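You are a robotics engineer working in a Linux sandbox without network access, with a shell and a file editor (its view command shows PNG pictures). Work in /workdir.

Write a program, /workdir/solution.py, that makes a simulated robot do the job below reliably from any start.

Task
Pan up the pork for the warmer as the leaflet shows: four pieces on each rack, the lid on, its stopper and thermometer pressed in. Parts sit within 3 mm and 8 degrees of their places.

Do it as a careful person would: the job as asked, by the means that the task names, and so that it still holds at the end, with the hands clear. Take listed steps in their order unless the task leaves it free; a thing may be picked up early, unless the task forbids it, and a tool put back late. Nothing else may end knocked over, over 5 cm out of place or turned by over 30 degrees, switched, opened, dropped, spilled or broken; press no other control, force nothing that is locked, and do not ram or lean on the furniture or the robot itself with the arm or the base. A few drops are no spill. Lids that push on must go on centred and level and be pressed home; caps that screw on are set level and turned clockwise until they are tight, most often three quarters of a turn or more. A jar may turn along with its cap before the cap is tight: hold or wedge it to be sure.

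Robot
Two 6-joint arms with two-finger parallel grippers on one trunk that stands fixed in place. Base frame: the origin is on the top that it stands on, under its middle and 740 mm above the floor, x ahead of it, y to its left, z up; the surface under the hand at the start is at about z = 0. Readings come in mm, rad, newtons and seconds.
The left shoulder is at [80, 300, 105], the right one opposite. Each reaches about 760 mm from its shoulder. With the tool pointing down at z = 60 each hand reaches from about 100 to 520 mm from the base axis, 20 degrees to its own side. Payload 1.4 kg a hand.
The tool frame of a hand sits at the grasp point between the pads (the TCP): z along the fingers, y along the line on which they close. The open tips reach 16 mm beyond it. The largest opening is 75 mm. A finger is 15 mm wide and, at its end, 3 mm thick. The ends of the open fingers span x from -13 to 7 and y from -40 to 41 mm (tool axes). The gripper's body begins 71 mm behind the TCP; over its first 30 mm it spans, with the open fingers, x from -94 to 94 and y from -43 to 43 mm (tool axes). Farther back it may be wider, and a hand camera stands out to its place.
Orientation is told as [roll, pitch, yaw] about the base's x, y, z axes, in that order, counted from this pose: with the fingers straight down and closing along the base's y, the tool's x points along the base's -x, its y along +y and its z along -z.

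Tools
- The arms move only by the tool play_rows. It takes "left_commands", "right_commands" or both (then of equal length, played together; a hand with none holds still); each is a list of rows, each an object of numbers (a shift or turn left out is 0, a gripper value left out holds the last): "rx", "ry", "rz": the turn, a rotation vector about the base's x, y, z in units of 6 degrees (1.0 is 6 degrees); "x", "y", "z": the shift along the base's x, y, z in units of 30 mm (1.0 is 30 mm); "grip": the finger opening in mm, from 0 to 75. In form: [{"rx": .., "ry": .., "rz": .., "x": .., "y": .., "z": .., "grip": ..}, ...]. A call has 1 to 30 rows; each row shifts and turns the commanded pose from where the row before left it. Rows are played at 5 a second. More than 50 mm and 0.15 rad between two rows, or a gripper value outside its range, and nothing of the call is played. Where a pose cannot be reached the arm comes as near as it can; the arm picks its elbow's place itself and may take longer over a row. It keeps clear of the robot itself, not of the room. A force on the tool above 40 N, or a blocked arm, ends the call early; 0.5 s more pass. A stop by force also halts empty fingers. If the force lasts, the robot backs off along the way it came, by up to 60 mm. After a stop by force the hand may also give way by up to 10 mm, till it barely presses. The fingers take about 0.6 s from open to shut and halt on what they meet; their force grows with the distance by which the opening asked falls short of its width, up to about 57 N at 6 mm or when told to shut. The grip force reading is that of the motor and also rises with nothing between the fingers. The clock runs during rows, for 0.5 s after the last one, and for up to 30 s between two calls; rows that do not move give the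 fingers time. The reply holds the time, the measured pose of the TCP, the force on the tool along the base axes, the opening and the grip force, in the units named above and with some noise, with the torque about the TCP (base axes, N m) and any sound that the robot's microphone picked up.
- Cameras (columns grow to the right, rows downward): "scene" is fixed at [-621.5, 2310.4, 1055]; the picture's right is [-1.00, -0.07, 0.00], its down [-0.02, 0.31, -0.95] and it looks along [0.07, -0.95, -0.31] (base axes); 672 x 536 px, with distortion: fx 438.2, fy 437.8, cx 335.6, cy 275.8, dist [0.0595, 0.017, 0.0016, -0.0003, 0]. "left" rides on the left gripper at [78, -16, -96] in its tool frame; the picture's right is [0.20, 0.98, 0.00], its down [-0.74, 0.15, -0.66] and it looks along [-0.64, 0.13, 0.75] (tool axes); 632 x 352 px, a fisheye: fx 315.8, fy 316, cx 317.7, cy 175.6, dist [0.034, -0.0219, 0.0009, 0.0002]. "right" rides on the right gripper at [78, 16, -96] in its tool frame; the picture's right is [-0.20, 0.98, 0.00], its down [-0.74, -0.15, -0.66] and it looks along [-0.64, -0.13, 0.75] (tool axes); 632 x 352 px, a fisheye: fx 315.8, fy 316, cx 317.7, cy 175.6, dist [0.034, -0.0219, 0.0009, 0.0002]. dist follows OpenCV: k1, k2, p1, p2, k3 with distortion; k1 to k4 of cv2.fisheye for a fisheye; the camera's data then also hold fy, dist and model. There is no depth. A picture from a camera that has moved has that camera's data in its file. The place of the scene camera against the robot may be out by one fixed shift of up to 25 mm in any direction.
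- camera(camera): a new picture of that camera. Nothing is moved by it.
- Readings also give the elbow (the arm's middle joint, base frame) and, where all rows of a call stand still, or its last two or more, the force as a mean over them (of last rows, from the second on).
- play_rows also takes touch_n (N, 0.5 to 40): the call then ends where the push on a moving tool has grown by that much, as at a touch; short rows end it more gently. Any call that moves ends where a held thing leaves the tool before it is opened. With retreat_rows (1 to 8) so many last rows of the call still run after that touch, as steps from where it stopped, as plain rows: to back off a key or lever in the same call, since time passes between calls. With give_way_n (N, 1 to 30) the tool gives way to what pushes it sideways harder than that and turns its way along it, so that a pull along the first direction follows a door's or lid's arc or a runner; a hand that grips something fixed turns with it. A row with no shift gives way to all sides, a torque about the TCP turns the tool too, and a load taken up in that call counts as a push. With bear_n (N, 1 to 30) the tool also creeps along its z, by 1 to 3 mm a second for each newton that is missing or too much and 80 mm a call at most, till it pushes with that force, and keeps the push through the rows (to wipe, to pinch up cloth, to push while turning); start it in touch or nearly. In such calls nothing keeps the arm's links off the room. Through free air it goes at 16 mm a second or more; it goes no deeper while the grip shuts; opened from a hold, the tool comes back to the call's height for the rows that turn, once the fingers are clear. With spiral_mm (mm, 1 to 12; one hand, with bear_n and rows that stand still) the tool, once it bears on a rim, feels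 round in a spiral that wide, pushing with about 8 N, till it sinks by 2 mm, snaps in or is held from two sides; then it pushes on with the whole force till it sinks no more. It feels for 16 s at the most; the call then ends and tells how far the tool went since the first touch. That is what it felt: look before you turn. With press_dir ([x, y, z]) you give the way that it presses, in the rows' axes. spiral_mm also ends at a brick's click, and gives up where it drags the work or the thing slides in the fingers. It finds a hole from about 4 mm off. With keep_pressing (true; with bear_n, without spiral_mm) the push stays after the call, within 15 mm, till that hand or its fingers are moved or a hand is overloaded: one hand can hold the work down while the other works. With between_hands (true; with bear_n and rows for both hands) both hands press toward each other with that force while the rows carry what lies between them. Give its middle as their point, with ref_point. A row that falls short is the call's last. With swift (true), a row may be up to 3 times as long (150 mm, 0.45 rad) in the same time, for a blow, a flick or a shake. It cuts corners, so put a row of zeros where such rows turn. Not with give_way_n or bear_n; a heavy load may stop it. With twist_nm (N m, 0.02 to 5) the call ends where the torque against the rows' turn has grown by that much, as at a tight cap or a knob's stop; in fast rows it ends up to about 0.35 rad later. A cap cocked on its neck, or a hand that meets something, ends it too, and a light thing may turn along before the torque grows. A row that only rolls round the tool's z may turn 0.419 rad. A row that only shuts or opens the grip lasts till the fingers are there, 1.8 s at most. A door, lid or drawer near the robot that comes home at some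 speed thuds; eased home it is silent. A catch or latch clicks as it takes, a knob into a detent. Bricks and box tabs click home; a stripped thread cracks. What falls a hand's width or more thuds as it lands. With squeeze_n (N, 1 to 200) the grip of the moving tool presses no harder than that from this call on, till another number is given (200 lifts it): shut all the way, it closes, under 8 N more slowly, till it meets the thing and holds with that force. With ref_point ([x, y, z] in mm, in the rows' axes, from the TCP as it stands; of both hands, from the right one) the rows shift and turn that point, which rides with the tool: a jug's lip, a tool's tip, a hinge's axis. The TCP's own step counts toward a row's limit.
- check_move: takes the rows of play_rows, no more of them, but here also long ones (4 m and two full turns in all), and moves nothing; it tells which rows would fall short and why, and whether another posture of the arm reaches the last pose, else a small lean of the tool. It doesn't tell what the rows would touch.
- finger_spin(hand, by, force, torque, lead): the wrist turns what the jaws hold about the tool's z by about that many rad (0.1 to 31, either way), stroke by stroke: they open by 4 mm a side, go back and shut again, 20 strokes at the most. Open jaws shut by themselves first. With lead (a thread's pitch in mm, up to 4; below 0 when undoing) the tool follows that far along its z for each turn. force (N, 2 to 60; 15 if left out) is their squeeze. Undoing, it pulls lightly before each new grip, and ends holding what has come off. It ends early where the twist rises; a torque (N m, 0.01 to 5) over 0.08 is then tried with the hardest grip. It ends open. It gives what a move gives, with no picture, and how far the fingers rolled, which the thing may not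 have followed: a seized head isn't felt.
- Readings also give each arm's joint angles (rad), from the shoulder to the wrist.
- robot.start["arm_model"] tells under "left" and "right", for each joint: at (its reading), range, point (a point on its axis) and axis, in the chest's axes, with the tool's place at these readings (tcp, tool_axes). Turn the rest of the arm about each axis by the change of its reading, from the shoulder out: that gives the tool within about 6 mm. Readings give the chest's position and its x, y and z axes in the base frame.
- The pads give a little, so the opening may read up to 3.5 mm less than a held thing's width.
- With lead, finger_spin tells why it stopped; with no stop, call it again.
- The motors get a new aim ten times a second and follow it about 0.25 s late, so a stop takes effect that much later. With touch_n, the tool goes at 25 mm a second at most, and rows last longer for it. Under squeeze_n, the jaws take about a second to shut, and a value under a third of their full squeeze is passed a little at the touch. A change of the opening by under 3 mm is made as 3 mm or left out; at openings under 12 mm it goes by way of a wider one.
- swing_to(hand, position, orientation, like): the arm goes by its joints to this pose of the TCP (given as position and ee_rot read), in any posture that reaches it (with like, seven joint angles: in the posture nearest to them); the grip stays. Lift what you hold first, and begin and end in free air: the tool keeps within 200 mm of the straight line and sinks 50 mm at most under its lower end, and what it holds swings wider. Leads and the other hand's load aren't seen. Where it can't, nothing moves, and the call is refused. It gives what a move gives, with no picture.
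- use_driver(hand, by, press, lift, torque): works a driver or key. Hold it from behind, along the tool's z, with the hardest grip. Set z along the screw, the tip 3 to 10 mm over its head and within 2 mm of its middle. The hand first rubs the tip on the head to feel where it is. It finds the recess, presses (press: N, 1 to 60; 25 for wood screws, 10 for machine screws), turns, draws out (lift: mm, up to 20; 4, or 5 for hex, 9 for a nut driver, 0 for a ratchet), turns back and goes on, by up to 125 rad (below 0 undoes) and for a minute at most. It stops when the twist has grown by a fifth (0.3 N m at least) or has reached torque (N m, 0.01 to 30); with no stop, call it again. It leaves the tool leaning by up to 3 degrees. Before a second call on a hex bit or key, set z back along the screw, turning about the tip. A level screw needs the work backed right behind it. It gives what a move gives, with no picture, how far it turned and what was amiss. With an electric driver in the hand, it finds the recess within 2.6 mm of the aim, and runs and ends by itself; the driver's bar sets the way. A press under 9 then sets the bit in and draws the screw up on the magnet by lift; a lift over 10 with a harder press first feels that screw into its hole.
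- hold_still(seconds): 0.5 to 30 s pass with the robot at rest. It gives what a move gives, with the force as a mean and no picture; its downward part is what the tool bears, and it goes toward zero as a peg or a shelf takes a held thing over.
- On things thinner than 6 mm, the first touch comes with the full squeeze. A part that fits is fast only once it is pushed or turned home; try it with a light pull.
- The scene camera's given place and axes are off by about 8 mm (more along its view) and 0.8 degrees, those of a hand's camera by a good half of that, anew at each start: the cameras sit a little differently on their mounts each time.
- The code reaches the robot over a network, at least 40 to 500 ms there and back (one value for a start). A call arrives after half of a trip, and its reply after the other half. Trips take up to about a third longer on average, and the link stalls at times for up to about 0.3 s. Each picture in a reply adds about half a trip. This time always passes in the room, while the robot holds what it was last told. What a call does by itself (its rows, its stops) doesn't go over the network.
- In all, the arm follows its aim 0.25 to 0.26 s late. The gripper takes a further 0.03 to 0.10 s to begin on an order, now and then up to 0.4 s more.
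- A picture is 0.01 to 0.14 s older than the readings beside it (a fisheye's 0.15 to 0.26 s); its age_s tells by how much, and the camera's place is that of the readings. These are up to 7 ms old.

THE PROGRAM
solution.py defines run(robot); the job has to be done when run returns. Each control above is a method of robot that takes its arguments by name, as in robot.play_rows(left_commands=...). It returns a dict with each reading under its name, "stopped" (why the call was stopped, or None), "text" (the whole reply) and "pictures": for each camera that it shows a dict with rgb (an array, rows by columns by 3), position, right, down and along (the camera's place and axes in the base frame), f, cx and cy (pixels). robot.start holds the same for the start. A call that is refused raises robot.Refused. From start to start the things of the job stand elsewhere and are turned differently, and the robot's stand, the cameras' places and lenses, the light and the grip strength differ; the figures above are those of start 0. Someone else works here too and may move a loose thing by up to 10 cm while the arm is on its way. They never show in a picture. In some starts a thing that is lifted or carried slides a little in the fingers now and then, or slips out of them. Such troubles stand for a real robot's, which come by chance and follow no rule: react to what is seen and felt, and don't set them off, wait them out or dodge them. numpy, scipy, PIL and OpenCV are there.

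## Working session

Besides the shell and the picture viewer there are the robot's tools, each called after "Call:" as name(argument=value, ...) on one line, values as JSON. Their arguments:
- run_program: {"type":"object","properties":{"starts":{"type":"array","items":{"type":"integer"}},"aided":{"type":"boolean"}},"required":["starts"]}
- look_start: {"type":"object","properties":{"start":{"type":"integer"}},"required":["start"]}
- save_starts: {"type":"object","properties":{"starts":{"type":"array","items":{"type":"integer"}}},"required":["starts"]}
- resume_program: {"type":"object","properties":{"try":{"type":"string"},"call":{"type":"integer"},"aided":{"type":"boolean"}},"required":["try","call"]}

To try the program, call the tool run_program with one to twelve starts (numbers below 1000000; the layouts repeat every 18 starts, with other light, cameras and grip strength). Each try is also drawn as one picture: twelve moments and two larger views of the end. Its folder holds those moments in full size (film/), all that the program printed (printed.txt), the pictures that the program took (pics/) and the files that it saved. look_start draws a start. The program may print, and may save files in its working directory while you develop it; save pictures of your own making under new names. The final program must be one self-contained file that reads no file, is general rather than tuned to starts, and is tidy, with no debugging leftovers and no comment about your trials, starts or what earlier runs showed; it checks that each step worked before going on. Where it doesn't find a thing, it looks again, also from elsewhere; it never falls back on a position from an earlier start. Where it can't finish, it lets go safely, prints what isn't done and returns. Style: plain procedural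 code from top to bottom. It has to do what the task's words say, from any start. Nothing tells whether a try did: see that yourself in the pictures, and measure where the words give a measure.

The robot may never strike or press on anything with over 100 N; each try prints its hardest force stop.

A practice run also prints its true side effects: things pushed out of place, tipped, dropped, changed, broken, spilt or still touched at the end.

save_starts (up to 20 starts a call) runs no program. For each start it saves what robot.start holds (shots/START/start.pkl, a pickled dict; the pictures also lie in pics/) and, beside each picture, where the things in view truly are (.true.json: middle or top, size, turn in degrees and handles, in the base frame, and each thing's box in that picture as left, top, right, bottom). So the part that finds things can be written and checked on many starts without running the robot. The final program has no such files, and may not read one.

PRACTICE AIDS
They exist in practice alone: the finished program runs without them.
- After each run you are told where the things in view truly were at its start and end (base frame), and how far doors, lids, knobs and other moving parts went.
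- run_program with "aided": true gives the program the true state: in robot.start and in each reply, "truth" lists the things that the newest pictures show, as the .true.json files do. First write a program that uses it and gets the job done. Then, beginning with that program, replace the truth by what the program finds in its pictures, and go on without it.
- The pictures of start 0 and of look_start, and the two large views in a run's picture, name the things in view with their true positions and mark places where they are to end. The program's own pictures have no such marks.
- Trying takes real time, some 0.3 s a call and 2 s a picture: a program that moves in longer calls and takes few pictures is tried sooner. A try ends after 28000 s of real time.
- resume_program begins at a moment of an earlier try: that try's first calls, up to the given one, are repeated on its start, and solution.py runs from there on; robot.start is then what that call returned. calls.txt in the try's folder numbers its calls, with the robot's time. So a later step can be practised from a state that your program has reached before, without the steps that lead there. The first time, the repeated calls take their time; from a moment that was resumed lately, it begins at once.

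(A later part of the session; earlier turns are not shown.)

```bash
cd /workdir; cat src/c_fit.py src/d_search.py
```

```text
# ------------------------------------------------------------------ fitting a model to a picture

NEAR = np.array([5, 5, 7, 2 * DEG, 2 * DEG, 3 * DEG])


def edges_of(kind, pose, camera):
    """The model's edges in the table frame, with the outline that its round bodies show to this camera."""
    edges = np.vstack([kind.edges] + outline(kind, (inverse(pose) @ camera)[:3, 3]))
    edges[:, :12] = (edges[:, :12].reshape(-1, 4, 3) @ pose[:3, :3].T).reshape(-1, 12)
    edges[:, :3] += pose[:3, 3]
    return edges


def outline(kind, eye):
    """Edge samples round the union of the model's convex bodies, as seen from eye."""
    ahead = unit(-eye)
    across = unit(np.cross(ahead, np.eye(3)[np.argmin(np.abs(ahead))]))
    plane = np.stack([across, np.cross(ahead, across)], 1)
    rims = []
    for body in kind.bodies:
        depths = (body - eye) @ ahead / length(eye)
        flat = np.float32((body - eye) @ plane / depths[:, None])
        order = cv2.convexHull(flat, returnPoints=False)[:, 0]
        order = np.r_[order, order[0]]
        rims.append((flat[order], depths[order]))
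    parts = []
    for flat, depths in rims:
        part = strip(flat @ plane.T, kind.spacing, bright=-1, up=ahead, channel=kind.channel)
        ends = np.r_[0, np.cumsum(length(np.diff(flat, axis=0)))]
        depth = np.interp((np.arange(len(part)) + 0.5) * ends[-1] / len(part), ends, depths)
        clear = np.ones(len(part), bool)
        for other, _ in rims:
            if other is not flat:
                clear &= [cv2.pointPolygonTest(other, point, True) < -0.3 for point in (part[:, :3] @ plane).tolist()]
        part[:, :3] = eye + (part[:, :3] - eye) * depth[:, None]
        parts.append(part[clear])
    return parts


def sample(image, pixels):
    flat = np.float32(pixels).reshape(len(pixels), -1, 2)
    return cv2.remap(image, flat, None, cv2.INTER_LINEAR, borderMode=cv2.BORDER_REPLICATE).reshape(pixels.shape[:-1])


def in_picture(view, points):
    """Which points lie in the part of the picture that the fingers leave free."""
    pixels = project(carry(inverse(view.camera), points))
    inside = np.all((pixels > 0) & (pixels < [WIDTH - 1, HEIGHT - 1]), -1)
    columns, rows = np.moveaxis(np.where(inside[..., None], pixels, 0).round().astype(int), -1, 0)
    return inside & view.free[rows, columns]


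def in_sight(view, edges, screens=(), backdrops=()):
    """Which edge samples face the camera, lie in the picture, are behind no screen and before no backdrop."""
    back = view.camera[:3, 3] - edges[:, :3]
    seen = in_picture(view, edges[:, :3]) & (np.sum(back * edges[:, 9:12], 1) >= 0)
    seen &= length(np.cross(unit(back), edges[:, 3:6])) > 0.2
    for solids, steps in ((screens, np.geomspace(4, 260, 24)), (backdrops, -np.arange(5, 200, 12))):
        if len(solids) and seen.any():
            steps = np.minimum(steps, length(back[seen])[:, None] - 30)
            rays = edges[seen, None, :3] + steps[..., None] * unit(back[seen])[:, None]
            seen[seen] = distance_to(solids, rays, 1).min(1) > 1
    return seen


def profiles(view, edges, centre, reach):
    """How strongly each edge shows at half-pixel steps across it, and how a change of pose moves it."""
    into_camera = inverse(view.camera)
    points = edges[:, :3]
    pixels = project(carry(into_camera, points))
    slopes = np.stack([project(carry(into_camera, points + step)) - pixels for step in np.eye(3)], 1)
    along = unit(np.einsum("ni,nij->nj", edges[:, 3:6], slopes))
    across = along[:, ::-1] * [1, -1]
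    gradient = np.einsum("nij,nj->ni", slopes, across)
    offsets = np.arange(-reach, reach + 0.1, 0.5)
    is_bar = edges[:, 12] > 0
    half_width = np.where(is_bar, np.maximum(length(gradient) * edges[:, 12], 0.9), 0)
    sides = np.stack([-half_width + 0.8, -half_width - 0.8, half_width + 0.8, half_width - 0.8], 1)
    spots = (pixels[:, None, None, None] + (sides[:, :, None] + offsets)[..., None, None] * across[:, None, None, None]
             + np.array([-1.5, 0, 1.5])[:, None] * along[:, None, None, None])
    values = np.zeros(spots.shape[:3])
    for channel in np.unique(edges[:, 13]).astype(int):
        chosen = edges[:, 13] == channel
        values[chosen] = sample(view.images[channel], spots[chosen]).mean(-1)
    rise, fall = values[:, 0] - values[:, 1], values[:, 3] - values[:, 2]
    sign = np.sign(np.sum(gradient * edges[:, 6:9], 1))[:, None]
    strength = np.where(is_bar[:, None], (rise + fall) / 2 - np.abs(rise - fall) / 4,
                        np.where(sign == 0, np.abs(rise), rise * sign))
    return strength, np.hstack([gradient, np.cross(points - centre, gradient)])


def peaks(strength):
    """Offsets in pixels and weights of the local maxima of each profile."""
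    before, here, after = strength[:, :-2], strength[:, 1:-1], strength[:, 2:]
    is_peak = (here >= before) & (here > after) & (here > 0.025)
    offsets = (np.arange(here.shape[1]) - (here.shape[1] - 1) / 2) / 2
    offsets = offsets + 0.25 * (before - after) / np.minimum(before - 2 * here + after, -1e-6)
    return np.where(is_peak, offsets, 0), np.where(is_peak, np.tanh(here / 0.12), 0)


def best_guess(strength, jacobian, spread):
    """The change of pose, drawn from its spread, that puts the most samples on edges."""
    random = np.random.default_rng(0)
    root, rows = np.linalg.cholesky(spread), np.arange(len(strength))
    response = np.float32(np.pad(np.tanh(np.maximum(strength, 0) / 0.15), ((0, 0), (1, 1))))
    middle = response.shape[1] // 2
    chosen = np.zeros((1, 6))
    for size, count in ((1.1, 1500), (0.45, 60), (0.2, 50), (0.08, 40)):
        blur = max(size * middle / 16, 1)
        smooth = cv2.GaussianBlur(response, (0, 1), blur, sigmaY=0.01)
        draws = np.vstack([chosen, (chosen + size * random.normal(size=(count, len(chosen), 6))).reshape(-1, 6)])
        columns = np.clip(np.rint(2 * draws @ (jacobian @ root).T).astype(int) + middle, 0, 2 * middle)
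        scores = smooth[rows, columns].mean(1) - 0.002 * length(draws) ** 2
        chosen = draws[np.argsort(-scores)[:10]]
    return root @ chosen[0]


def fit(view, kind, expected, spread, hidden_by=(), start=None):
    """Fit a model near its expected pose, or near start; gives the pose, its spread and how well it matched.

    score is the part of the visible edges that was found beyond chance, share the part that was visible.
    """
    pose, firmness = expected if start is None else start, np.linalg.inv(spread)
    for stage, width in enumerate((0, 1.5, 1.0, 0.7)):
        edges = edges_of(kind, pose, view.camera)
        if stage < 2 or kind.bodies:
            seen = in_sight(view, edges, *hidden_by)
        if seen.sum() < 12:
            return Record(pose=expected, score=0.0, share=0.0, surprise=0.0)
        edges = edges[seen]
        if stage == 0:
            jacobian = profiles(view, edges, pose[:3, 3], 0)[1]
            near = spread if start is None else np.linalg.inv(firmness + np.diag(NEAR ** -2.0))
            reach = np.ceil(min(3 * np.percentile(np.sqrt(np.sum(jacobian @ near * jacobian, 1)), 80), 30))
            if reach > 3:
                pose = nudge(pose, best_guess(*profiles(view, edges, pose[:3, 3], reach), near))
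            continue
        slack = np.hypot(1, kind.roughness * FOCAL[0] / np.median(length(edges[:, :3] - view.camera[:3, 3])))
        width *= slack
        reach = np.ceil(5 * width)
        strength, jacobian = profiles(view, edges, pose[:3, 3], reach)
        offsets, weights = peaks(strength)
        so_far, step = difference(pose, expected), np.zeros(6)
        for _ in range(4):
            belief = weights * np.exp(-0.5 * ((offsets - (jacobian @ step)[:, None]) / width) ** 2)
            total = belief.sum(1)
            trust = total / (total + 0.15) / slack ** 2
            target = np.sum(belief * offsets, 1) / (total + 1e-9)
            information = firmness + jacobian.T @ (jacobian * trust[:, None])
            step = np.linalg.solve(information, jacobian.T @ (trust * target) - firmness @ so_far)
        pose = nudge(pose, step)
    chance = min(weights.sum(1).mean() * 1.25 * width / (reach - 0.5), 0.8)
    step = difference(pose, expected)
    return Record(pose=pose, spread=np.linalg.inv(information), step=step, surprise=step @ firmness @ step,
                  score=(belief.max(1).mean() - chance) / (1 - chance), share=seen.mean(), edges=edges, found=belief.max(1))
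# ------------------------------------------------------------------ searching a picture

CELL, MARGIN = 6.0, 40
DIRECTIONS = np.arange(12) * np.pi / 12


def ground(centre, radius, z, cell):
    """A level square grid of points, indexed by x and then by y."""
    steps = np.arange(-radius, radius, cell) + cell / 2
    x, y = np.meshgrid(centre[0] + steps, centre[1] + steps, indexing="ij")
    return np.stack([x, y, np.full_like(x, z)], -1)


def edge_maps(view, channel, centre, radius, z):
    """Per direction and per cell of a level plane: how clearly a step up, a step down, a bar or any step shows."""
    points = ground(centre, radius, z, CELL / 2)
    seen = in_picture(view, points) & (length(points - view.camera[:3, 3]) < 750)
    flat = sample(view.images[channel], project(carry(inverse(view.camera), points)))
    dx, dy, dxx, dyy, dxy = (cv2.Sobel(flat, -1, in_y, in_x, scale=0.25)
                             for in_x, in_y in ((1, 0), (0, 1), (2, 0), (0, 2), (1, 1)))
    slope, twist = np.hypot(dx, dy) + 1e-6, np.hypot(dxx - dyy, 2 * dxy) + 1e-6
    step_size = np.tanh(slope / 0.15) * seen
    bar_size = np.tanh(np.maximum(twist - dxx - dyy, 0) / 0.4) * seen
    maps = []
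    for angle in np.float32(DIRECTIONS):
        cosine = (dx * np.cos(angle) + dy * np.sin(angle)) / slope
        double = ((dyy - dxx) * np.cos(2 * angle) - 2 * dxy * np.sin(2 * angle)) / twist
        layers = [size * np.maximum(1 - (1 - agreement) / fade, 0) for size, agreement, fade in
                  ((step_size, cosine, 0.1), (step_size, -cosine, 0.1), (bar_size, double, 0.4))]
        maps.append([cv2.dilate(layer, np.ones((4, 4)))[1::2, 1::2] for layer in layers])
    maps = np.array(maps)
    maps = np.concatenate([maps, maps[:, :2].max(1, keepdims=True)], 1)
    return np.int8(100 * (maps - 0.6 * maps.mean(0)))


def search(view, kind, rest, centre, radius, count, cache):
    """The turns and level shifts of the pose rest, within radius of centre, that best explain a picture."""
    size = 2 * round(radius / CELL)
    edges = edges_of(kind, rest, shift(z=2000))
    edges = edges[::max(len(edges) // 110, 1)]
    if kind.bodies:
        edges[:, 2] = edges[:, 2].mean()
    levels = [(kind.channel, z) for z in np.round(edges[:, 2] / 16 + 0.01) * 16]
    for channel, z in set(levels) - set(cache):
        cache[channel, z] = edge_maps(view, channel, centre, (size / 2 + MARGIN) * CELL, z)
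    normals = np.cross(edges[:, 3:6], UP)
    polarity = np.sign(np.sum(normals * edges[:, 6:9], 1))
    yaws = np.arange(0, (kind.period if rest[2, 2] > 0.99 else 2 * np.pi) + 0.01, 4 * DEG)
    scores = np.zeros((len(yaws), size, size), np.int16)
    for score, yaw in zip(scores, yaws):
        cells = np.rint(carry(turn(2, yaw), edges[:, :3])[:, :2] / CELL).astype(int) + MARGIN
        facing = np.rint((np.arctan2(normals[:, 1], normals[:, 0]) + yaw + np.pi * (polarity < 0)) * 12 / np.pi) % 24
        layers = np.where(edges[:, 12] > 0, 2, np.where(polarity == 0, 3, facing // 12))
        for (i, j), level, direction, layer in zip(cells.tolist(), levels, (facing % 12).astype(int), layers.astype(int)):
            score += cache[level][direction, layer, i:i + size, j:j + size]
    best, best_yaw, poses = scores.max(0), yaws[scores.argmax(0)], []
    while len(poses) < count and best.max() > 15 * len(edges):
        i, j = np.unravel_index(best.argmax(), best.shape)
        x, y = centre[:2] + (np.array([i, j]) - size / 2 + 0.5) * CELL
        poses.append(shift(x, y) @ turn(2, best_yaw[i, j]) @ rest)
        best[max(i - 4, 0):i + 5, max(j - 4, 0):j + 5] = 0
    return poses
```

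```bash
cd /workdir; cat src/e_filter.py src/f_find.py
```

```text
# ------------------------------------------------------------------ the estimate of arms and things

# An arm's errors: joint offsets, joint give per N m, a drift that fades with posture, and its mount.
OFFSETS, GIVE, DRIFT, BASE = slice(0, 6), slice(6, 12), slice(12, 18), slice(18, 24)
USUAL_ERRORS = np.r_[np.r_[np.zeros(6), 0, 0.06, 0, 0.15, 0.75, 0, np.zeros(6)] * DEG, 2.8, 0, -1, 0, -0.87 * DEG, 0]
ERROR_SIZES = np.r_[np.r_[0.6, 0.6, 0.7, 2.7, 1.8, 2.7, 0.001, 0.03, 0.03, 0.2, 0.25, 0.3,
                          0.1, 0.08, 0.1, 0.15, 0.15, 0.15] * DEG, 11, 4, 4, np.array([0.3, 0.55, 0.1]) * DEG]
BACKLASH = np.array([0.14, 0, 0, 0, 0.04, 0.04]) * DEG
MOUNT_SIZES = np.array([4, 4, 4, 0.5 * DEG, 0.5 * DEG, 0.5 * DEG])


def new_world(robot):
    arms = {hand: Record(hand=hand, errors=USUAL_ERRORS.copy(), slot=slice(24 * index, 24 * index + 24),
                         camera=camera_mount(hand), mount_spread=np.diag(MOUNT_SIZES ** 2), held=None,
                         joints=np.zeros(6), last_look=np.zeros(6), slack=np.zeros(6))
            for index, hand in enumerate(SIDE)}
    world = Record(robot=robot, arms=arms, things=[], spread=np.diag(np.tile(ERROR_SIZES, 2) ** 2),
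                   unexplored=[], random=np.random.default_rng(0))
    note(world, robot.start)
    return world


def note(world, reply):
    """Take in the readings of a reply."""
    for hand, arm in world.arms.items():
        joints = np.delete(reply[hand + "_joint angles"], 2)
        arm.slack = np.clip(arm.slack - (joints - arm.joints), -BACKLASH, BACKLASH)
        arm.joints, arm.opening = joints, reply[hand + "_grip_width"]
        if arm.held:
            arm.held.pose = tool_pose(arm) @ arm.held.grip
    return reply


def joint_errors(arm, joints, load=None):
    load = (arm.held.kind.mass if arm.held else 0.0) if load is None else load
    return arm.errors[OFFSETS] + arm.errors[DRIFT] + arm.errors[GIVE] * weight_torques(arm.hand, links(arm.hand, joints), load)


def mount_error(arm):
    return nudge(mount(arm.hand), arm.errors[BASE]) @ inverse(mount(arm.hand))


def true_links(arm, joints):
    """Where the links truly are at these joint readings."""
    return mount_error(arm) @ links(arm.hand, joints + joint_errors(arm, joints))


def tool_pose(arm):
    return true_links(arm, arm.joints + arm.slack)[6]


def joints_for(arm, tool):
    """The joint readings at which the tool truly has this pose."""
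    joints = solve_joints(arm.hand, inverse(mount_error(arm)) @ tool)
    return joints - joint_errors(arm, joints)


def turned_spread(pose, sizes):
    """The spread in table axes of errors whose sizes are given along the pose's heading."""
    axes = np.kron(np.eye(2), turn(2, heading(pose))[:3, :3])
    return axes @ np.diag(np.square(sizes)) @ axes.T


def add_thing(world, kind):
    count = len(world.spread)
    world.spread = np.pad(world.spread, (0, 6))
    world.things.append(Record(kind=kind, slot=slice(count, count + 6), pose=None, place=None, seen=False, covered=False, tries=0))
    return world.things[-1]


def forget(world, thing, pose, sizes):
    """Start a thing's estimate anew at this pose."""
    thing.pose = pose
    world.spread[thing.slot] = world.spread[:, thing.slot] = 0
    world.spread[thing.slot, thing.slot] = turned_spread(pose, sizes)


def loosen(world, thing, sizes):
    world.spread[thing.slot, thing.slot] += turned_spread(thing.pose, sizes)


def solids(things):
    return [(thing.pose, thing.kind.slabs) for thing in things if thing.pose is not None]


def blinds(world, thing):
    """The solids that may hide a thing, and those against which its outline would not show."""
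    others = [other for other in world.things if other is not thing]
    return (solids(other for other in others if other.kind.opaque),
            solids(other for other in others if other.kind.channel == thing.kind.channel != GREY))


def aim(world, view):
    """Bring a view's camera pose up to date; the drift of other postures is forgotten on the way."""
    arm = view.arm
    kept = np.exp(-length(view.joints - arm.last_look) / 1.2)
    arm.last_look = view.joints
    arm.errors[DRIFT] *= kept
    index = np.arange(arm.slot.start, arm.slot.stop)[DRIFT]
    world.spread[index] *= kept
    world.spread[:, index] *= kept
    world.spread[index, index] += (1 - kept ** 2) * ERROR_SIZES[DRIFT] ** 2
    view.camera = true_links(arm, view.joints)[6] @ arm.camera


def arm_effect(world, arm, joints, point):
    """How the errors of the estimate shift and turn a point that rides with the hand."""
    frames = true_links(arm, joints)
    axes = joint_axes(arm.hand, frames)
    by_joint = np.hstack([np.cross(axes, point - frames[:6, :3, 3]), axes]).T
    by_mount = np.eye(6)
    by_mount[:3, 3:] = np.cross(np.eye(3), point - mount(arm.hand)[:3, 3]).T
    effect = np.zeros((6, len(world.spread)))
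    effect[:, arm.slot] = np.hstack([by_joint, by_joint * weight_torques(arm.hand, frames), by_joint, by_mount])
    return effect


def fit_noise(kind, ray):
    """What a fit to one picture may be off by, for the model is not exact; most of it along the ray."""
    span = length(kind.slabs[:, 3:5] + kind.slabs[:, 6:7]).max()
    error = kind.roughness / 1.5 + length(ray) / 1500
    noise = np.diag(np.square([error] * 3 + [2 * error / span] * 2 + [error / span]))
    noise[:3, :3] += np.outer(ray, ray) * (error / span) ** 2
    return noise


def absorb(world, effect, spread, step, new_spread):
    """Kalman update: a quantity that was expected with this spread has moved by step and has new_spread."""
    gain = np.linalg.solve(spread, effect @ world.spread).T
    change = gain @ step
    world.spread -= gain @ (spread - new_spread) @ gain.T
    world.spread = (world.spread + world.spread.T) / 2
    for arm in world.arms.values():
        arm.errors = arm.errors + change[arm.slot]
    for thing in world.things:
        if thing.pose is not None:
            thing.pose = nudge(thing.pose, change[thing.slot])


def observe(world, view, thing, start=None):
    """Fit a thing where it is expected and, if it is there, learn from the fit."""
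    aim(world, view)
    centre = thing.pose[:3, 3]
    effect = -arm_effect(world, view.arm, view.joints, centre)
    effect[:, thing.slot] = np.eye(6)
    spread = effect @ world.spread @ effect.T + fit_noise(thing.kind, centre - view.camera[:3, 3])
    found = fit(view, thing.kind, thing.pose, spread, blinds(world, thing), start)
    found.good = found.score > thing.kind.needed and found.share > 0.15 and found.surprise < 28
    if found.good:
        absorb(world, effect, spread, found.step, found.spread)
    return found


def remember(world):
    return world.spread.copy(), [(item, vars(item).copy()) for item in [*world.arms.values(), *world.things]]


def recall(world, memory):
    world.spread = memory[0].copy()
    for item, fields in memory[1]:
        vars(item).update(fields)


# ------------------------------------------------------------------ pictures

FINGER = np.array([(6.7, 0, 16), (6.7, 2.6, 16), (-5.5, 0, 16), (-5.5, 2.6, 16),
                   (6.7, 0, -10.4), (6.7, 7.5, -10.4), (-27, 0, -10.4), (-27, 7.5, -10.4),
                   (6.7, 2, -53.3), (6.7, 25.5, -53.3), (-64, 2, -53.3), (-64, 25.5, -53.3),
                   (6.7, 2, -72), (6.7, 25.5, -72), (-64, 2, -72), (-64, 25.5, -72)])


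def free_pixels(arm):
    """The part of the picture that the gripper does not cover."""
    free = np.ones((HEIGHT, WIDTH), np.uint8)
    parts = [FINGER[rows] * [1, side, 1] + [0, side * arm.opening / 2, 0]
             for side in (1, -1) for rows in (slice(0, 8), slice(4, 16))]
    shares = np.linspace(0, 1, 5)[:, None, None, None]
    for corners in parts + [loop(45, 48, 0, -60, -38)[::7], loop(45, 48, 0, -75, -38)[::7]]:
        dense = (shares * corners + (1 - shares) * corners[:, None]).reshape(-1, 3)
        cv2.fillConvexPoly(free, cv2.convexHull(project(carry(inverse(arm.camera), dense)).astype(np.int32)), 0)
    return cv2.erode(free, np.ones((9, 9)), borderValue=0) > 0


def channels(rgb):
    """Log brightness, and three cuts of a redness that is blind to grey, to brass and to the colour cast."""
    logs = np.log(cv2.GaussianBlur(np.float32(rgb), (0, 0), 0.7) + 12)
    redness = logs @ np.float32([1, -1.6, 0.6])
    redness -= np.median(redness[np.abs(redness - np.percentile(redness[::5], 30)) < 0.1])
    meat = cv2.GaussianBlur(cv2.medianBlur(4 * np.clip(redness, 0.08, 0.24), 5), (0, 0), 0.7)
    return [logs.mean(2), meat, np.maximum(redness - 0.35, 0), np.clip(-3 * redness, 0.1, 0.7)]


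def take_view(world, arm):
    rgb = world.robot.camera(camera=arm.hand)["pictures"][arm.hand]["rgb"]
    view = Record(arm=arm, joints=arm.joints + arm.slack, free=free_pixels(arm), images=channels(rgb))
    aim(world, view)
    return view


def find_camera_mount(arm, view):
    """Correct the camera's place on the hand from the edges of the open fingers."""
    edges = []
    for side in (1, -1):
        corners = FINGER * [1, side, 1] + [0, side * arm.opening / 2, 0]
        far_edge = [(-5.6, side * arm.opening / 2, 15.3), (-48, side * (arm.opening / 2 + 2.2), -34.6)]
        edges += [strip(corners[[0, 1, 5, 9]], 2, bright=-side, up=(1, 0, 0)), strip(far_edge, 3, bright=side, up=(1, 0, 0))]
    on_hand = Record(camera=arm.camera, images=view.images, free=np.indices((HEIGHT, WIDTH))[0] < 295)
    found = fit(on_hand, model("fingers", [], edges), np.eye(4), arm.mount_spread)
    if found.score > 0.5 and found.surprise < 28:
        arm.camera = inverse(found.pose) @ arm.camera
        arm.mount_spread = found.spread + np.diag((MOUNT_SIZES / 20) ** 2)
    return found


# ------------------------------------------------------------------ finding things

WANTED = [PAN, GRATE, LOW_RACK, TALL_RACK, LID, HOLDER, LEAFLET] + [PORK] * 8 + [STOPPER, THERMOMETER]
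SMALL = ("pork", "stopper", "thermometer")
ON_TABLE = np.array([60, 60, 0.3, 0.1 * DEG, 0.1 * DEG, 0.5])


def doubt(kind):
    """The sizes of the errors of a pose that a search has given."""
    if kind is PORK:
        return np.array([12, 12, 7, 2 * DEG, 10 * DEG, 12 * DEG])
    return np.array([12, 12, 5, 2 * DEG, 2 * DEG, 0.01]) if kind.name in SMALL else ON_TABLE


def middle(kind, pose):
    return carry(pose, UP[None] * (kind.slabs[:, 2] + kind.slabs[:, 5]).max() / 2)[0]


def onto_support(world, thing, pose, eye):
    """Slide a small thing along the line of sight until it stands on something."""
    if thing.kind.name not in SMALL:
        return pose
    ray = middle(thing.kind, pose) - eye
    steps = (np.arange(150, -1, -3.0) - pose[2, 3])[:, None] / ray[2] * ray
    supports = solids(other for other in world.things if other is not thing and other.kind in (GRATE, PAN, LID, LOW_RACK, TALL_RACK))
    stands = np.r_[distance_to(supports, pose[:3, 3] + steps[:-1], 1) < 1, True]
    return shift(*steps[stands.argmax()]) @ pose


def sightings(world, view, things, centre, radius, floor=0.0):
    """Search one picture for things of these kinds; gives the fits that are worth a closer look."""
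    aim(world, view)
    cache, results = {}, []
    for thing in things:
        kind = thing.kind
        for pose in search(view, kind, shift(z=floor), centre, radius, 9 if kind is PORK else 3, cache):
            pose = onto_support(world, thing, pose, view.camera[:3, 3])
            effect = arm_effect(world, view.arm, view.joints, pose[:3, 3])
            spread = (effect @ world.spread @ effect.T + turned_spread(pose, doubt(kind))
                      + fit_noise(kind, pose[:3, 3] - view.camera[:3, 3]))
            found = fit(view, kind, pose, spread, blinds(world, thing)[:1], pose)
            if found.score > kind.needed and found.share > 0.35 and found.surprise < 20:
                results.append(Record(kind=kind, view=view, rest=pose, seen=inverse(view.camera) @ found.pose,
                                      quality=found.score * np.sqrt(found.share)))
    return sorted(results, key=lambda sighting: -sighting.quality)


def seen_pose(world, sighting, like):
    """Where a sighting puts its thing now, turned by the thing's symmetry to head as like does."""
    aim(world, sighting.view)
    pose = sighting.view.camera @ sighting.seen
    return pose @ turn(2, np.pi) if sighting.kind.period == np.pi and pose[:3, 0] @ like[:3, 0] < 0 else pose


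def adopt(world, thing, sighting):
    """Start a thing's estimate from a sighting, unless another thing is there."""
    pose = seen_pose(world, sighting, sighting.rest)
    others = solids(other for other in world.things if other is not thing)
    if distance_to(others, middle(thing.kind, pose)[None], 0)[0] < 0:
        return False
    forget(world, thing, shift(*pose[:2, 3], sighting.rest[2, 3]) @ turn(2, heading(pose)), doubt(thing.kind))
    return observe(world, sighting.view, thing, pose).good


def agreement(world, views, thing):
    """Fit a thing in all views, nearest first; how much more speaks for its being there than against it."""
    ordered = sorted(views, key=lambda view: length(view.camera[:3, 3] - thing.pose[:3, 3]))
    fits = [observe(world, view, thing) for view in ordered if length(view.camera[:3, 3] - thing.pose[:3, 3]) < 680]
    return sum(found.share * (1 if found.good else -1) for found in fits)


def sight_table(world, views, things):
    """Search what each view shows of the table."""
    kinds = list({thing.kind.name: thing for thing in things}.values())
    results = []
    for view in views:
        ahead = view.camera[:3, 2] - 0.15 * view.camera[:3, 1]
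        centre = view.camera[:3, 3] + ahead * min(view.camera[2, 3] / max(-ahead[2], 0.1), 500)
        results += sightings(world, view, kinds, centre, 390)
    return sorted(results, key=lambda sighting: -sighting.quality)


def calibrate(world, landmarks, candidates):
    """Learn the arms' errors from sightings of the parts that can be told from a single picture."""
    left = candidates
    for _ in range(2):
        waiting, left = left, []
        for sighting in waiting:
            thing, memory = next(thing for thing in landmarks if thing.kind is sighting.kind), remember(world)
            if not (adopt(world, thing, sighting) if thing.pose is None
                    else observe(world, sighting.view, thing, seen_pose(world, sighting, thing.pose)).good):
                recall(world, memory)
                left.append(sighting)
    for thing in landmarks:
        thing.pose = None
    world.spread *= 4


def identify(world, views, things, candidates):
    """Give each thing the best of the sightings that the other views bear out."""
    for thing in things:
        for sighting in [sighting for sighting in candidates if sighting.kind is thing.kind]:
            candidates.remove(sighting)
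            memory = remember(world)
            if adopt(world, thing, sighting) and agreement(world, views, thing) > 0.5:
                break
            recall(world, memory)
```

```bash
cd /workdir; cat src/g_space.py src/h_move.py src/i_look.py
```

```text
# ------------------------------------------------------------------ free space

WALL_X = 768.0
FIXTURES = [(shift(), np.array([slab(55, 55, 55, 0, 110), slab(32, 32, 32, 0, 900)]))]
FIXTURES += [(mount(hand), np.array([slab(100, 36, 0, -105, -98), slab(40, 40, 40, -105, 35)])) for hand in SIDE]
UPPER_ARM_BALLS = [(1, 0, 0, z, 36) for z in (60, 110, 160, 210)]
ARM_BALLS = ([(2, 0, 0, 0, 42)] + [(2, -60, 0, z, 34) for z in (45, 95, 145, 195, 245)]
             + [(3, 0, 0, 37, 36), (4, 0, 0, 0, 36), (5, 0, 0, 42, 32)])
LEVERS = np.array([400, 400, 350, 230, 190, 130])
MARGIN_ON_THE_WAY = 18.0


def hand_balls(arm, opening):
    """Balls that fill the gripper and its camera, as rows of link, x, y, z and radius."""
    balls = [(x, y, -86, 16) for x in (-9, -32, -55, -78) for y in (-27, 0, 27)] + [(25, 0, -105, 18), (55, 0, -112, 18)]
    balls += [(*carry(arm.camera, np.array([[x, y, -12]]))[0], 13) for x in (-9, 9) for y in (-9, 9)]
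    for z in (14.5, 10, 5, 0, -6, -13, -21, -30, -40, -51, -63):
        back, radius = (np.interp(-z, (-16, 10.4, 53.3), values) for values in ((-5.5, -27, -64), (1.3, 3.8, 12.7)))
        count = round((6.7 - back) / max(2 * radius, 5) + 0.5)
        balls += [(x, side * (opening / 2 + radius), z, radius) for side in (1, -1)
                  for x in np.linspace(back + radius, 6.7 - radius, count)]
    return np.insert(balls, 0, 6, axis=1)


def hull(kind):
    """Points on the edges of a thing's slabs."""
    spacing = np.clip(kind.slabs[:, 3:5].max() / 6, 8, 18)
    return np.vstack([strip(loop(half_x + corner, half_y + corner, corner, z + side * half_z, x, y), spacing)[:, :3]
                      for x, y, z, half_x, half_y, half_z, corner, _ in kind.slabs for side in (-1, 1)])


def placed_balls(frames, balls):
    balls = np.array(balls, float)
    frames = frames[..., balls[:, 0].astype(int), :3, :]
    return np.einsum("...ij,...j->...i", frames[..., :3], balls[:, 1:4]) + frames[..., 3], balls[:, 4]


def obstacles(world, skip=None):
    return FIXTURES + solids(thing for thing in world.things if thing is not skip) + world.unexplored


def other_arm(world, arm):
    return world.arms["left" if arm.hand == "right" else "right"]


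def as_solid(arm):
    balls = UPPER_ARM_BALLS + ARM_BALLS + [(6, x, 0, z, 48) for x, z in ((-55, -75), (0, -75), (65, -100), (-10, -20))]
    centres, radii = placed_balls(true_links(arm, arm.joints), balls)
    return shift(), np.array([slab(r, r, r, z - r, z + r, x, y) for (x, y, z), r in zip(centres, radii)])


def clearance(arm, joints, around, opening, load=None):
    """The gap that the arm, and the points of a load in its tool frame, leave at each of these postures."""
    balls = [ARM_BALLS, hand_balls(arm, opening)]
    if load is not None:
        balls.append(np.c_[np.full(len(load), 6), load, np.zeros(len(load))])
    gaps = []
    for batch in np.array_split(joints, len(joints) // 100 + 1):
        frames = true_links(arm, batch)
        centres, radii = placed_balls(frames, np.vstack(balls))
        gap = np.minimum(distance_to(around, centres, 62), np.minimum(centres[..., 2], WALL_X - centres[..., 0]))
        own, own_radii = placed_balls(frames, UPPER_ARM_BALLS)
        hand = slice(len(ARM_BALLS), None)
        gap[:, hand] = np.minimum(gap[:, hand], (length(centres[:, hand, None] - own[:, None]) - own_radii).min(-1))
        gaps.append((gap - radii).min(-1))
    return np.concatenate(gaps)


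def load_of(arm):
    return carry(arm.held.grip, hull(arm.held.kind)) if arm.held else None


def route(world, arm, goal, opening):
    """Postures from the present one to goal whose straight connections are free and keep a load level."""
    around = obstacles(world, arm.held) + [as_solid(other_arm(world, arm))]
    ends, load, opening = np.array([arm.joints, goal]), load_of(arm), max(opening, arm.opening)
    end_gaps = clearance(arm, ends, around, opening, load) - 1.5

    def tilts(joints):
        return np.arccos(np.clip((links(arm.hand, joints)[:, 6] @ arm.held.grip)[:, 2, 2], -1, 1))

    def free(joints):
        needed = np.minimum((end_gaps + 0.08 * length((joints[:, None] - ends) * LEVERS)).min(1), MARGIN_ON_THE_WAY)
        level = tilts(joints) < tilts(ends).max() + leeway * arm.held.kind.sway if arm.held else True
        return level & (clearance(arm, joints, around, opening, load) > needed)

    def connected(first, second):
        return free(np.linspace(first, second, int(length((second - first) * LEVERS) / 12) + 2)).all()

    for leeway in (1, 1, 2, 3):
        if connected(*ends):
            return ends
        shares = np.clip(world.random.uniform(-0.3, 1.3, (400, 1)), 0, 1)
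        strays = world.random.normal((0, -0.2, -0.1, 0, 0, 0), 0.35, (400, 6)) * world.random.uniform(0.2, 1.3, (400, 1))
        vias = ends[0] + shares * (ends[1] - ends[0]) + strays
        vias = vias[joint_room(vias) > 0.08]
        nodes = np.vstack([ends, vias[free(vias)][:90]])
        costs, checked = length((nodes[:, None] - nodes) * LEVERS) + 80, set()
        while len(checked) < 300:
            totals, previous = dijkstra(costs, indices=1, return_predecessors=True)
            if np.isinf(totals[0]):
                break
            path = [0]
            while path[-1] != 1:
                path.append(previous[path[-1]])
            for edge in set(zip(path, path[1:])) - checked:
                checked.add(edge)
                if not connected(*nodes[list(edge)]):
                    costs[edge] = costs[edge[::-1]] = np.inf
                    break
            else:
                return nodes[path]
    raise Setback("no free way for the " + arm.hand + " arm")


# ------------------------------------------------------------------ moves

ROW_KEYS, ROW_UNIT = ("x", "y", "z", "rx", "ry", "rz"), np.array([30, 30, 30, 6 * DEG, 6 * DEG, 6 * DEG])
PARKED = np.array([-1.3, -0.3, 1.5, 1.4, 1.57, 0.0])


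def play(world, arm, steps, opening=None, **options):
    """Play shifts and turns of the tool; a stop that was not asked for is a setback."""
    grip = {} if opening is None else {"grip": float(opening)}
    rows = [dict(zip(ROW_KEYS, (step / ROW_UNIT).tolist()), **grip) for step in steps]
    for first in range(0, len(rows), 30):
        reply = note(world, world.robot.play_rows(**{arm.hand + "_commands": rows[first:first + 30]}, **options))
        if reply["stopped"] and "bear_n" not in options:
            raise Setback(f"the {arm.hand} arm was stopped: {reply['stopped']}")
    return reply


def eased(rows):
    """Shares of a way at the ends of at least this many rows, of which the first and the last are short."""
    sizes = np.r_[0, 0.5, np.ones(max(int(np.ceil(rows)) - 1, 0)), 0.5]
    return np.cumsum(sizes) / sizes.sum()


def travel(world, arm, goal, opening=None):
    """Go to a posture by a free way."""
    postures = route(world, arm, goal, opening or 0)
    pace, steps = (32, 0.1) if arm.held else (46, 0.14), []
    for start, end in zip(postures, postures[1:]):
        shares = np.linspace(0, 1, 40)[:, None]
        tools = links(arm.hand, start + shares * (end - start))[:, 6]
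        bits = np.array([difference(after, before) for before, after in zip(tools, tools[1:])])
        rows = np.r_[0, np.cumsum((length(bits.reshape(-1, 2, 3)) / pace).max(1))]
        tools = links(arm.hand, start + np.interp(eased(rows[-1]) * rows[-1], rows, shares[:, 0])[:, None] * (end - start))[:, 6]
        steps += [difference(after, before) for before, after in zip(tools, tools[1:])]
    play(world, arm, steps + [np.zeros(6)], opening)


def step_to(arm, tool):
    """The shift and turn to command so that the tool truly gets to this pose."""
    joints = joints_for(arm, tool) - arm.slack
    if joint_room(joints) < 0:
        raise Setback(f"out of the {arm.hand} arm's reach")
    return difference(links(arm.hand, joints)[6], links(arm.hand, arm.joints)[6])


def slide(world, arm, tool, pace=15.0, **options):
    """Move the tool straight to a pose, by pace mm a row."""
    step = step_to(arm, tool)
    shares = np.diff(eased(max(length(step[:3]) / pace, length(step[3:]) / 0.06)))
    play(world, arm, shares[:, None] * step, **options)


def settle(world, arm, tool, within=0.7):
    """Take out what friction and sag have left of a move."""
    for _ in range(4):
        step = step_to(arm, tool)
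        if length(step[:3]) < within and length(step[3:]) < within / 80:
            break
        slide(world, arm, tool)


def grip(world, arm, opening, squeeze=200):
    play(world, arm, [np.zeros(6)], opening, squeeze_n=squeeze)


def make_room(world, arm):
    """Get the other arm out of this one's way."""
    other = other_arm(world, arm)
    if length((other.joints - PARKED) * LEVERS) > 40:
        travel(world, other, PARKED)


# ------------------------------------------------------------------ looking

SURVEY = [((-1.4, -0.2, 1.4, 1.4, 1.2, 1.9), 75), ((-1.3, 0.5, 0.7, 1.4, 0.8, 1.9), 75),
          ((-0.5, -0.4, 1.8, 1.4, 0.7, 1.9), 75), ((-0.7, 0.0, 1.4, 1.3, 0.6, 1.9), 0),
          ((0.3, 0.4, 0.8, 1.4, 1.1, 1.9), 0), ((0.3, 0.1, 1.3, 1.2, 0.7, 1.9), 0),
          ((0.3, -0.3, 1.75, 1.4, 1.57, 0.0), 75), ((1.2, -0.6, 2.0, 1.4, 2.6, -1.9), 0),
          ((0.2, -0.2, 1.7, 1.4, 2.5, -1.9), 0), ((-0.6, -0.1, 1.5, 1.4, 2.2, -1.5), 75)]
WANDER = np.array([0.25, 0.25, 0.05, 0.02 * DEG, 0.02 * DEG, 0.1 * DEG])
PLAY_IN_THE_FINGERS = np.array([1.2, 0.4, 1.2, 1 * DEG, 2.5 * DEG, 1.5 * DEG])


def missing(world):
    return [thing for thing in world.things if thing.pose is None]


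def note_table(world):
    """The table reaches at least as far to the sides as the things on it."""
    sides = np.concatenate([carry(thing.pose, hull(thing.kind))[:, 1] for thing in world.things if thing.pose is not None])
    world.table = np.array([(0, sides.min()), (WALL_X - 20, sides.max())])


def tour(world, stray=0.0):
    """Pictures of the whole table from both hands."""
    views = []
    for arm in (world.arms["right"], world.arms["left"]):
        make_room(world, arm)
        for posture, opening in SURVEY:
            travel(world, arm, posture + stray * world.random.uniform(-1, 1, 6), opening)
            views.append(take_view(world, arm))
            if opening:
                find_camera_mount(arm, views[-1])
    return views


def find_missing(world, views):
    """Search pictures for the things that have no pose; the large ones first, for the others may stand on them."""
    for small in (False, True):
        things = [thing for thing in missing(world) if (thing.kind.name in SMALL) == small]
        if things:
            identify(world, views, things, sight_table(world, views, things))


def survey(world):
    """Find all things and the errors of the arms."""
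    for kind in WANTED:
        add_thing(world, kind)
    world.unexplored = [(shift(), np.array([slab(350, 900, 0, 0, 100, 480)]))]
    views = tour(world)
    landmarks = [thing for thing in world.things if thing.kind in (PAN, GRATE, LOW_RACK, TALL_RACK)]
    candidates = sight_table(world, views, landmarks)
    calibrate(world, landmarks, candidates)
    identify(world, views, landmarks, candidates)
    find_missing(world, views)
    if missing(world):
        find_missing(world, tour(world, 0.1))
    world.unexplored = []
    note_table(world)


def riders(world, thing):
    """The things that have been put on or into this one."""
    direct = [other for other in world.things if other.place and other.place.parent is thing]
    return direct + [rider for other in direct for rider in riders(world, other)]


def follow(world, view, thing):
    """Search a picture for a thing that is no longer where it was; what it carries goes along."""
    memory, before = remember(world), thing.pose
    floor = before[2, 3] if thing.place else 0.0
    for sighting in sightings(world, view, [thing], before[:3, 3], 140, floor):
        if adopt(world, thing, sighting):
            if thing.kind.period == np.pi and thing.pose[:3, 0] @ before[:3, 0] < 0:
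                thing.pose = thing.pose @ turn(2, np.pi)
            for rider in riders(world, thing):
                forget(world, rider, thing.pose @ inverse(before) @ rider.pose, NEAR / 2)
            return True
        recall(world, memory)
    return False


def refit_grip(world, view, thing):
    """See how the held thing sits in the fingers; if it is not as it was taken, it has slid."""
    tool = view.camera @ inverse(view.arm.camera)
    expected = tool @ thing.first_grip
    lever = np.kron(np.eye(2), tool[:3, :3])
    lever[:3, 3:] = np.cross(tool[:3, :3].T, expected[:3, 3] - carry(tool, 8 * UP[None])).T
    for slid, looseness in enumerate((1, np.array([6, 1, 6, 2, 4, 2]))):
        spread = lever @ np.diag((looseness * PLAY_IN_THE_FINGERS) ** 2) @ lever.T
        found = fit(view, thing.kind, expected, spread, blinds(world, thing))
        if found.score > thing.kind.needed and found.surprise < 16:
            thing.pose, thing.grip = found.pose, inverse(tool) @ found.pose
            if slid:
                thing.first_grip = thing.grip
            return True
    return False


def look(world, arm, wanted=None):
    """Take a picture and bring all that it shows up to date; the wanted thing is searched for if need be."""
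    view, fits = take_view(world, arm), {}
    for thing in world.things:
        thing.seen = False
        if thing is arm.held:
            thing.seen = refit_grip(world, view, thing)
        elif thing.pose is not None and not thing.covered and length(thing.pose[:3, 3] - view.camera[:3, 3]) < 480:
            loosen(world, thing, WANDER)
            fits[thing] = observe(world, view, thing)
            thing.seen = fits[thing].good
    for thing, found in fits.items():
        if not thing.seen and (thing is wanted or found.share > 0.6 and found.score < 0.5 * thing.kind.needed):
            thing.seen = follow(world, view, thing)
    return view


def viewpoint(world, point, distance, used):
    """An empty hand and a posture from which it sees a point from above, and from a side not used yet."""
    offers = []
    for arm in [arm for arm in world.arms.values() if not arm.held]:
        away = unit(world.random.normal((0, 0, 1.6), (0.7, 0.7, 0), (1500, 3)))
        right = unit(np.cross(away, world.random.normal(size=away.shape)))
        cameras = np.tile(np.eye(4), (len(away), 1, 1))
        cameras[:, :3] = np.stack([right, np.cross(right, away), -away, point + away * distance], -1)
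        joints = joints_for(arm, cameras @ turn(0, -14 * DEG) @ inverse(arm.camera))
        costs = length((joints - arm.joints) * LEVERS) + 1000 * (1 - away[:, 2])
        costs += sum(800 * np.exp(-(length(away - side) / 0.4) ** 2) for side in used)
        good = np.flatnonzero(joint_room(joints) > 0.08)
        sight_lines = point + away[good, None] * np.linspace(45, distance, 12)[:, None]
        good = good[distance_to(solids(thing for thing in world.things if thing.kind.opaque), sight_lines, 10).min(1) > 10]
        good = good[clearance(arm, joints[good], obstacles(world), 75) > MARGIN_ON_THE_WAY]
        offers += [(costs[index], arm, joints[index], away[index]) for index in good]
    if not offers:
        raise Setback("no place to look from")
    _, arm, posture, side = min(offers, key=lambda offer: offer[0])
    used.append(side)
    return arm, posture


def seek(world, thing):
    """Look for a thing from several sides of where it was, and at last on the whole table."""
    used = []
    for distance in (250, 330, 330, 330) if thing.pose is not None else ():
        arm, posture = viewpoint(world, middle(thing.kind, thing.pose), distance, used)
        make_room(world, arm)
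        travel(world, arm, posture, 75)
        look(world, arm, thing)
        if thing.seen:
            return
    thing.pose = thing.place = None
    find_missing(world, tour(world, 0.1))
```

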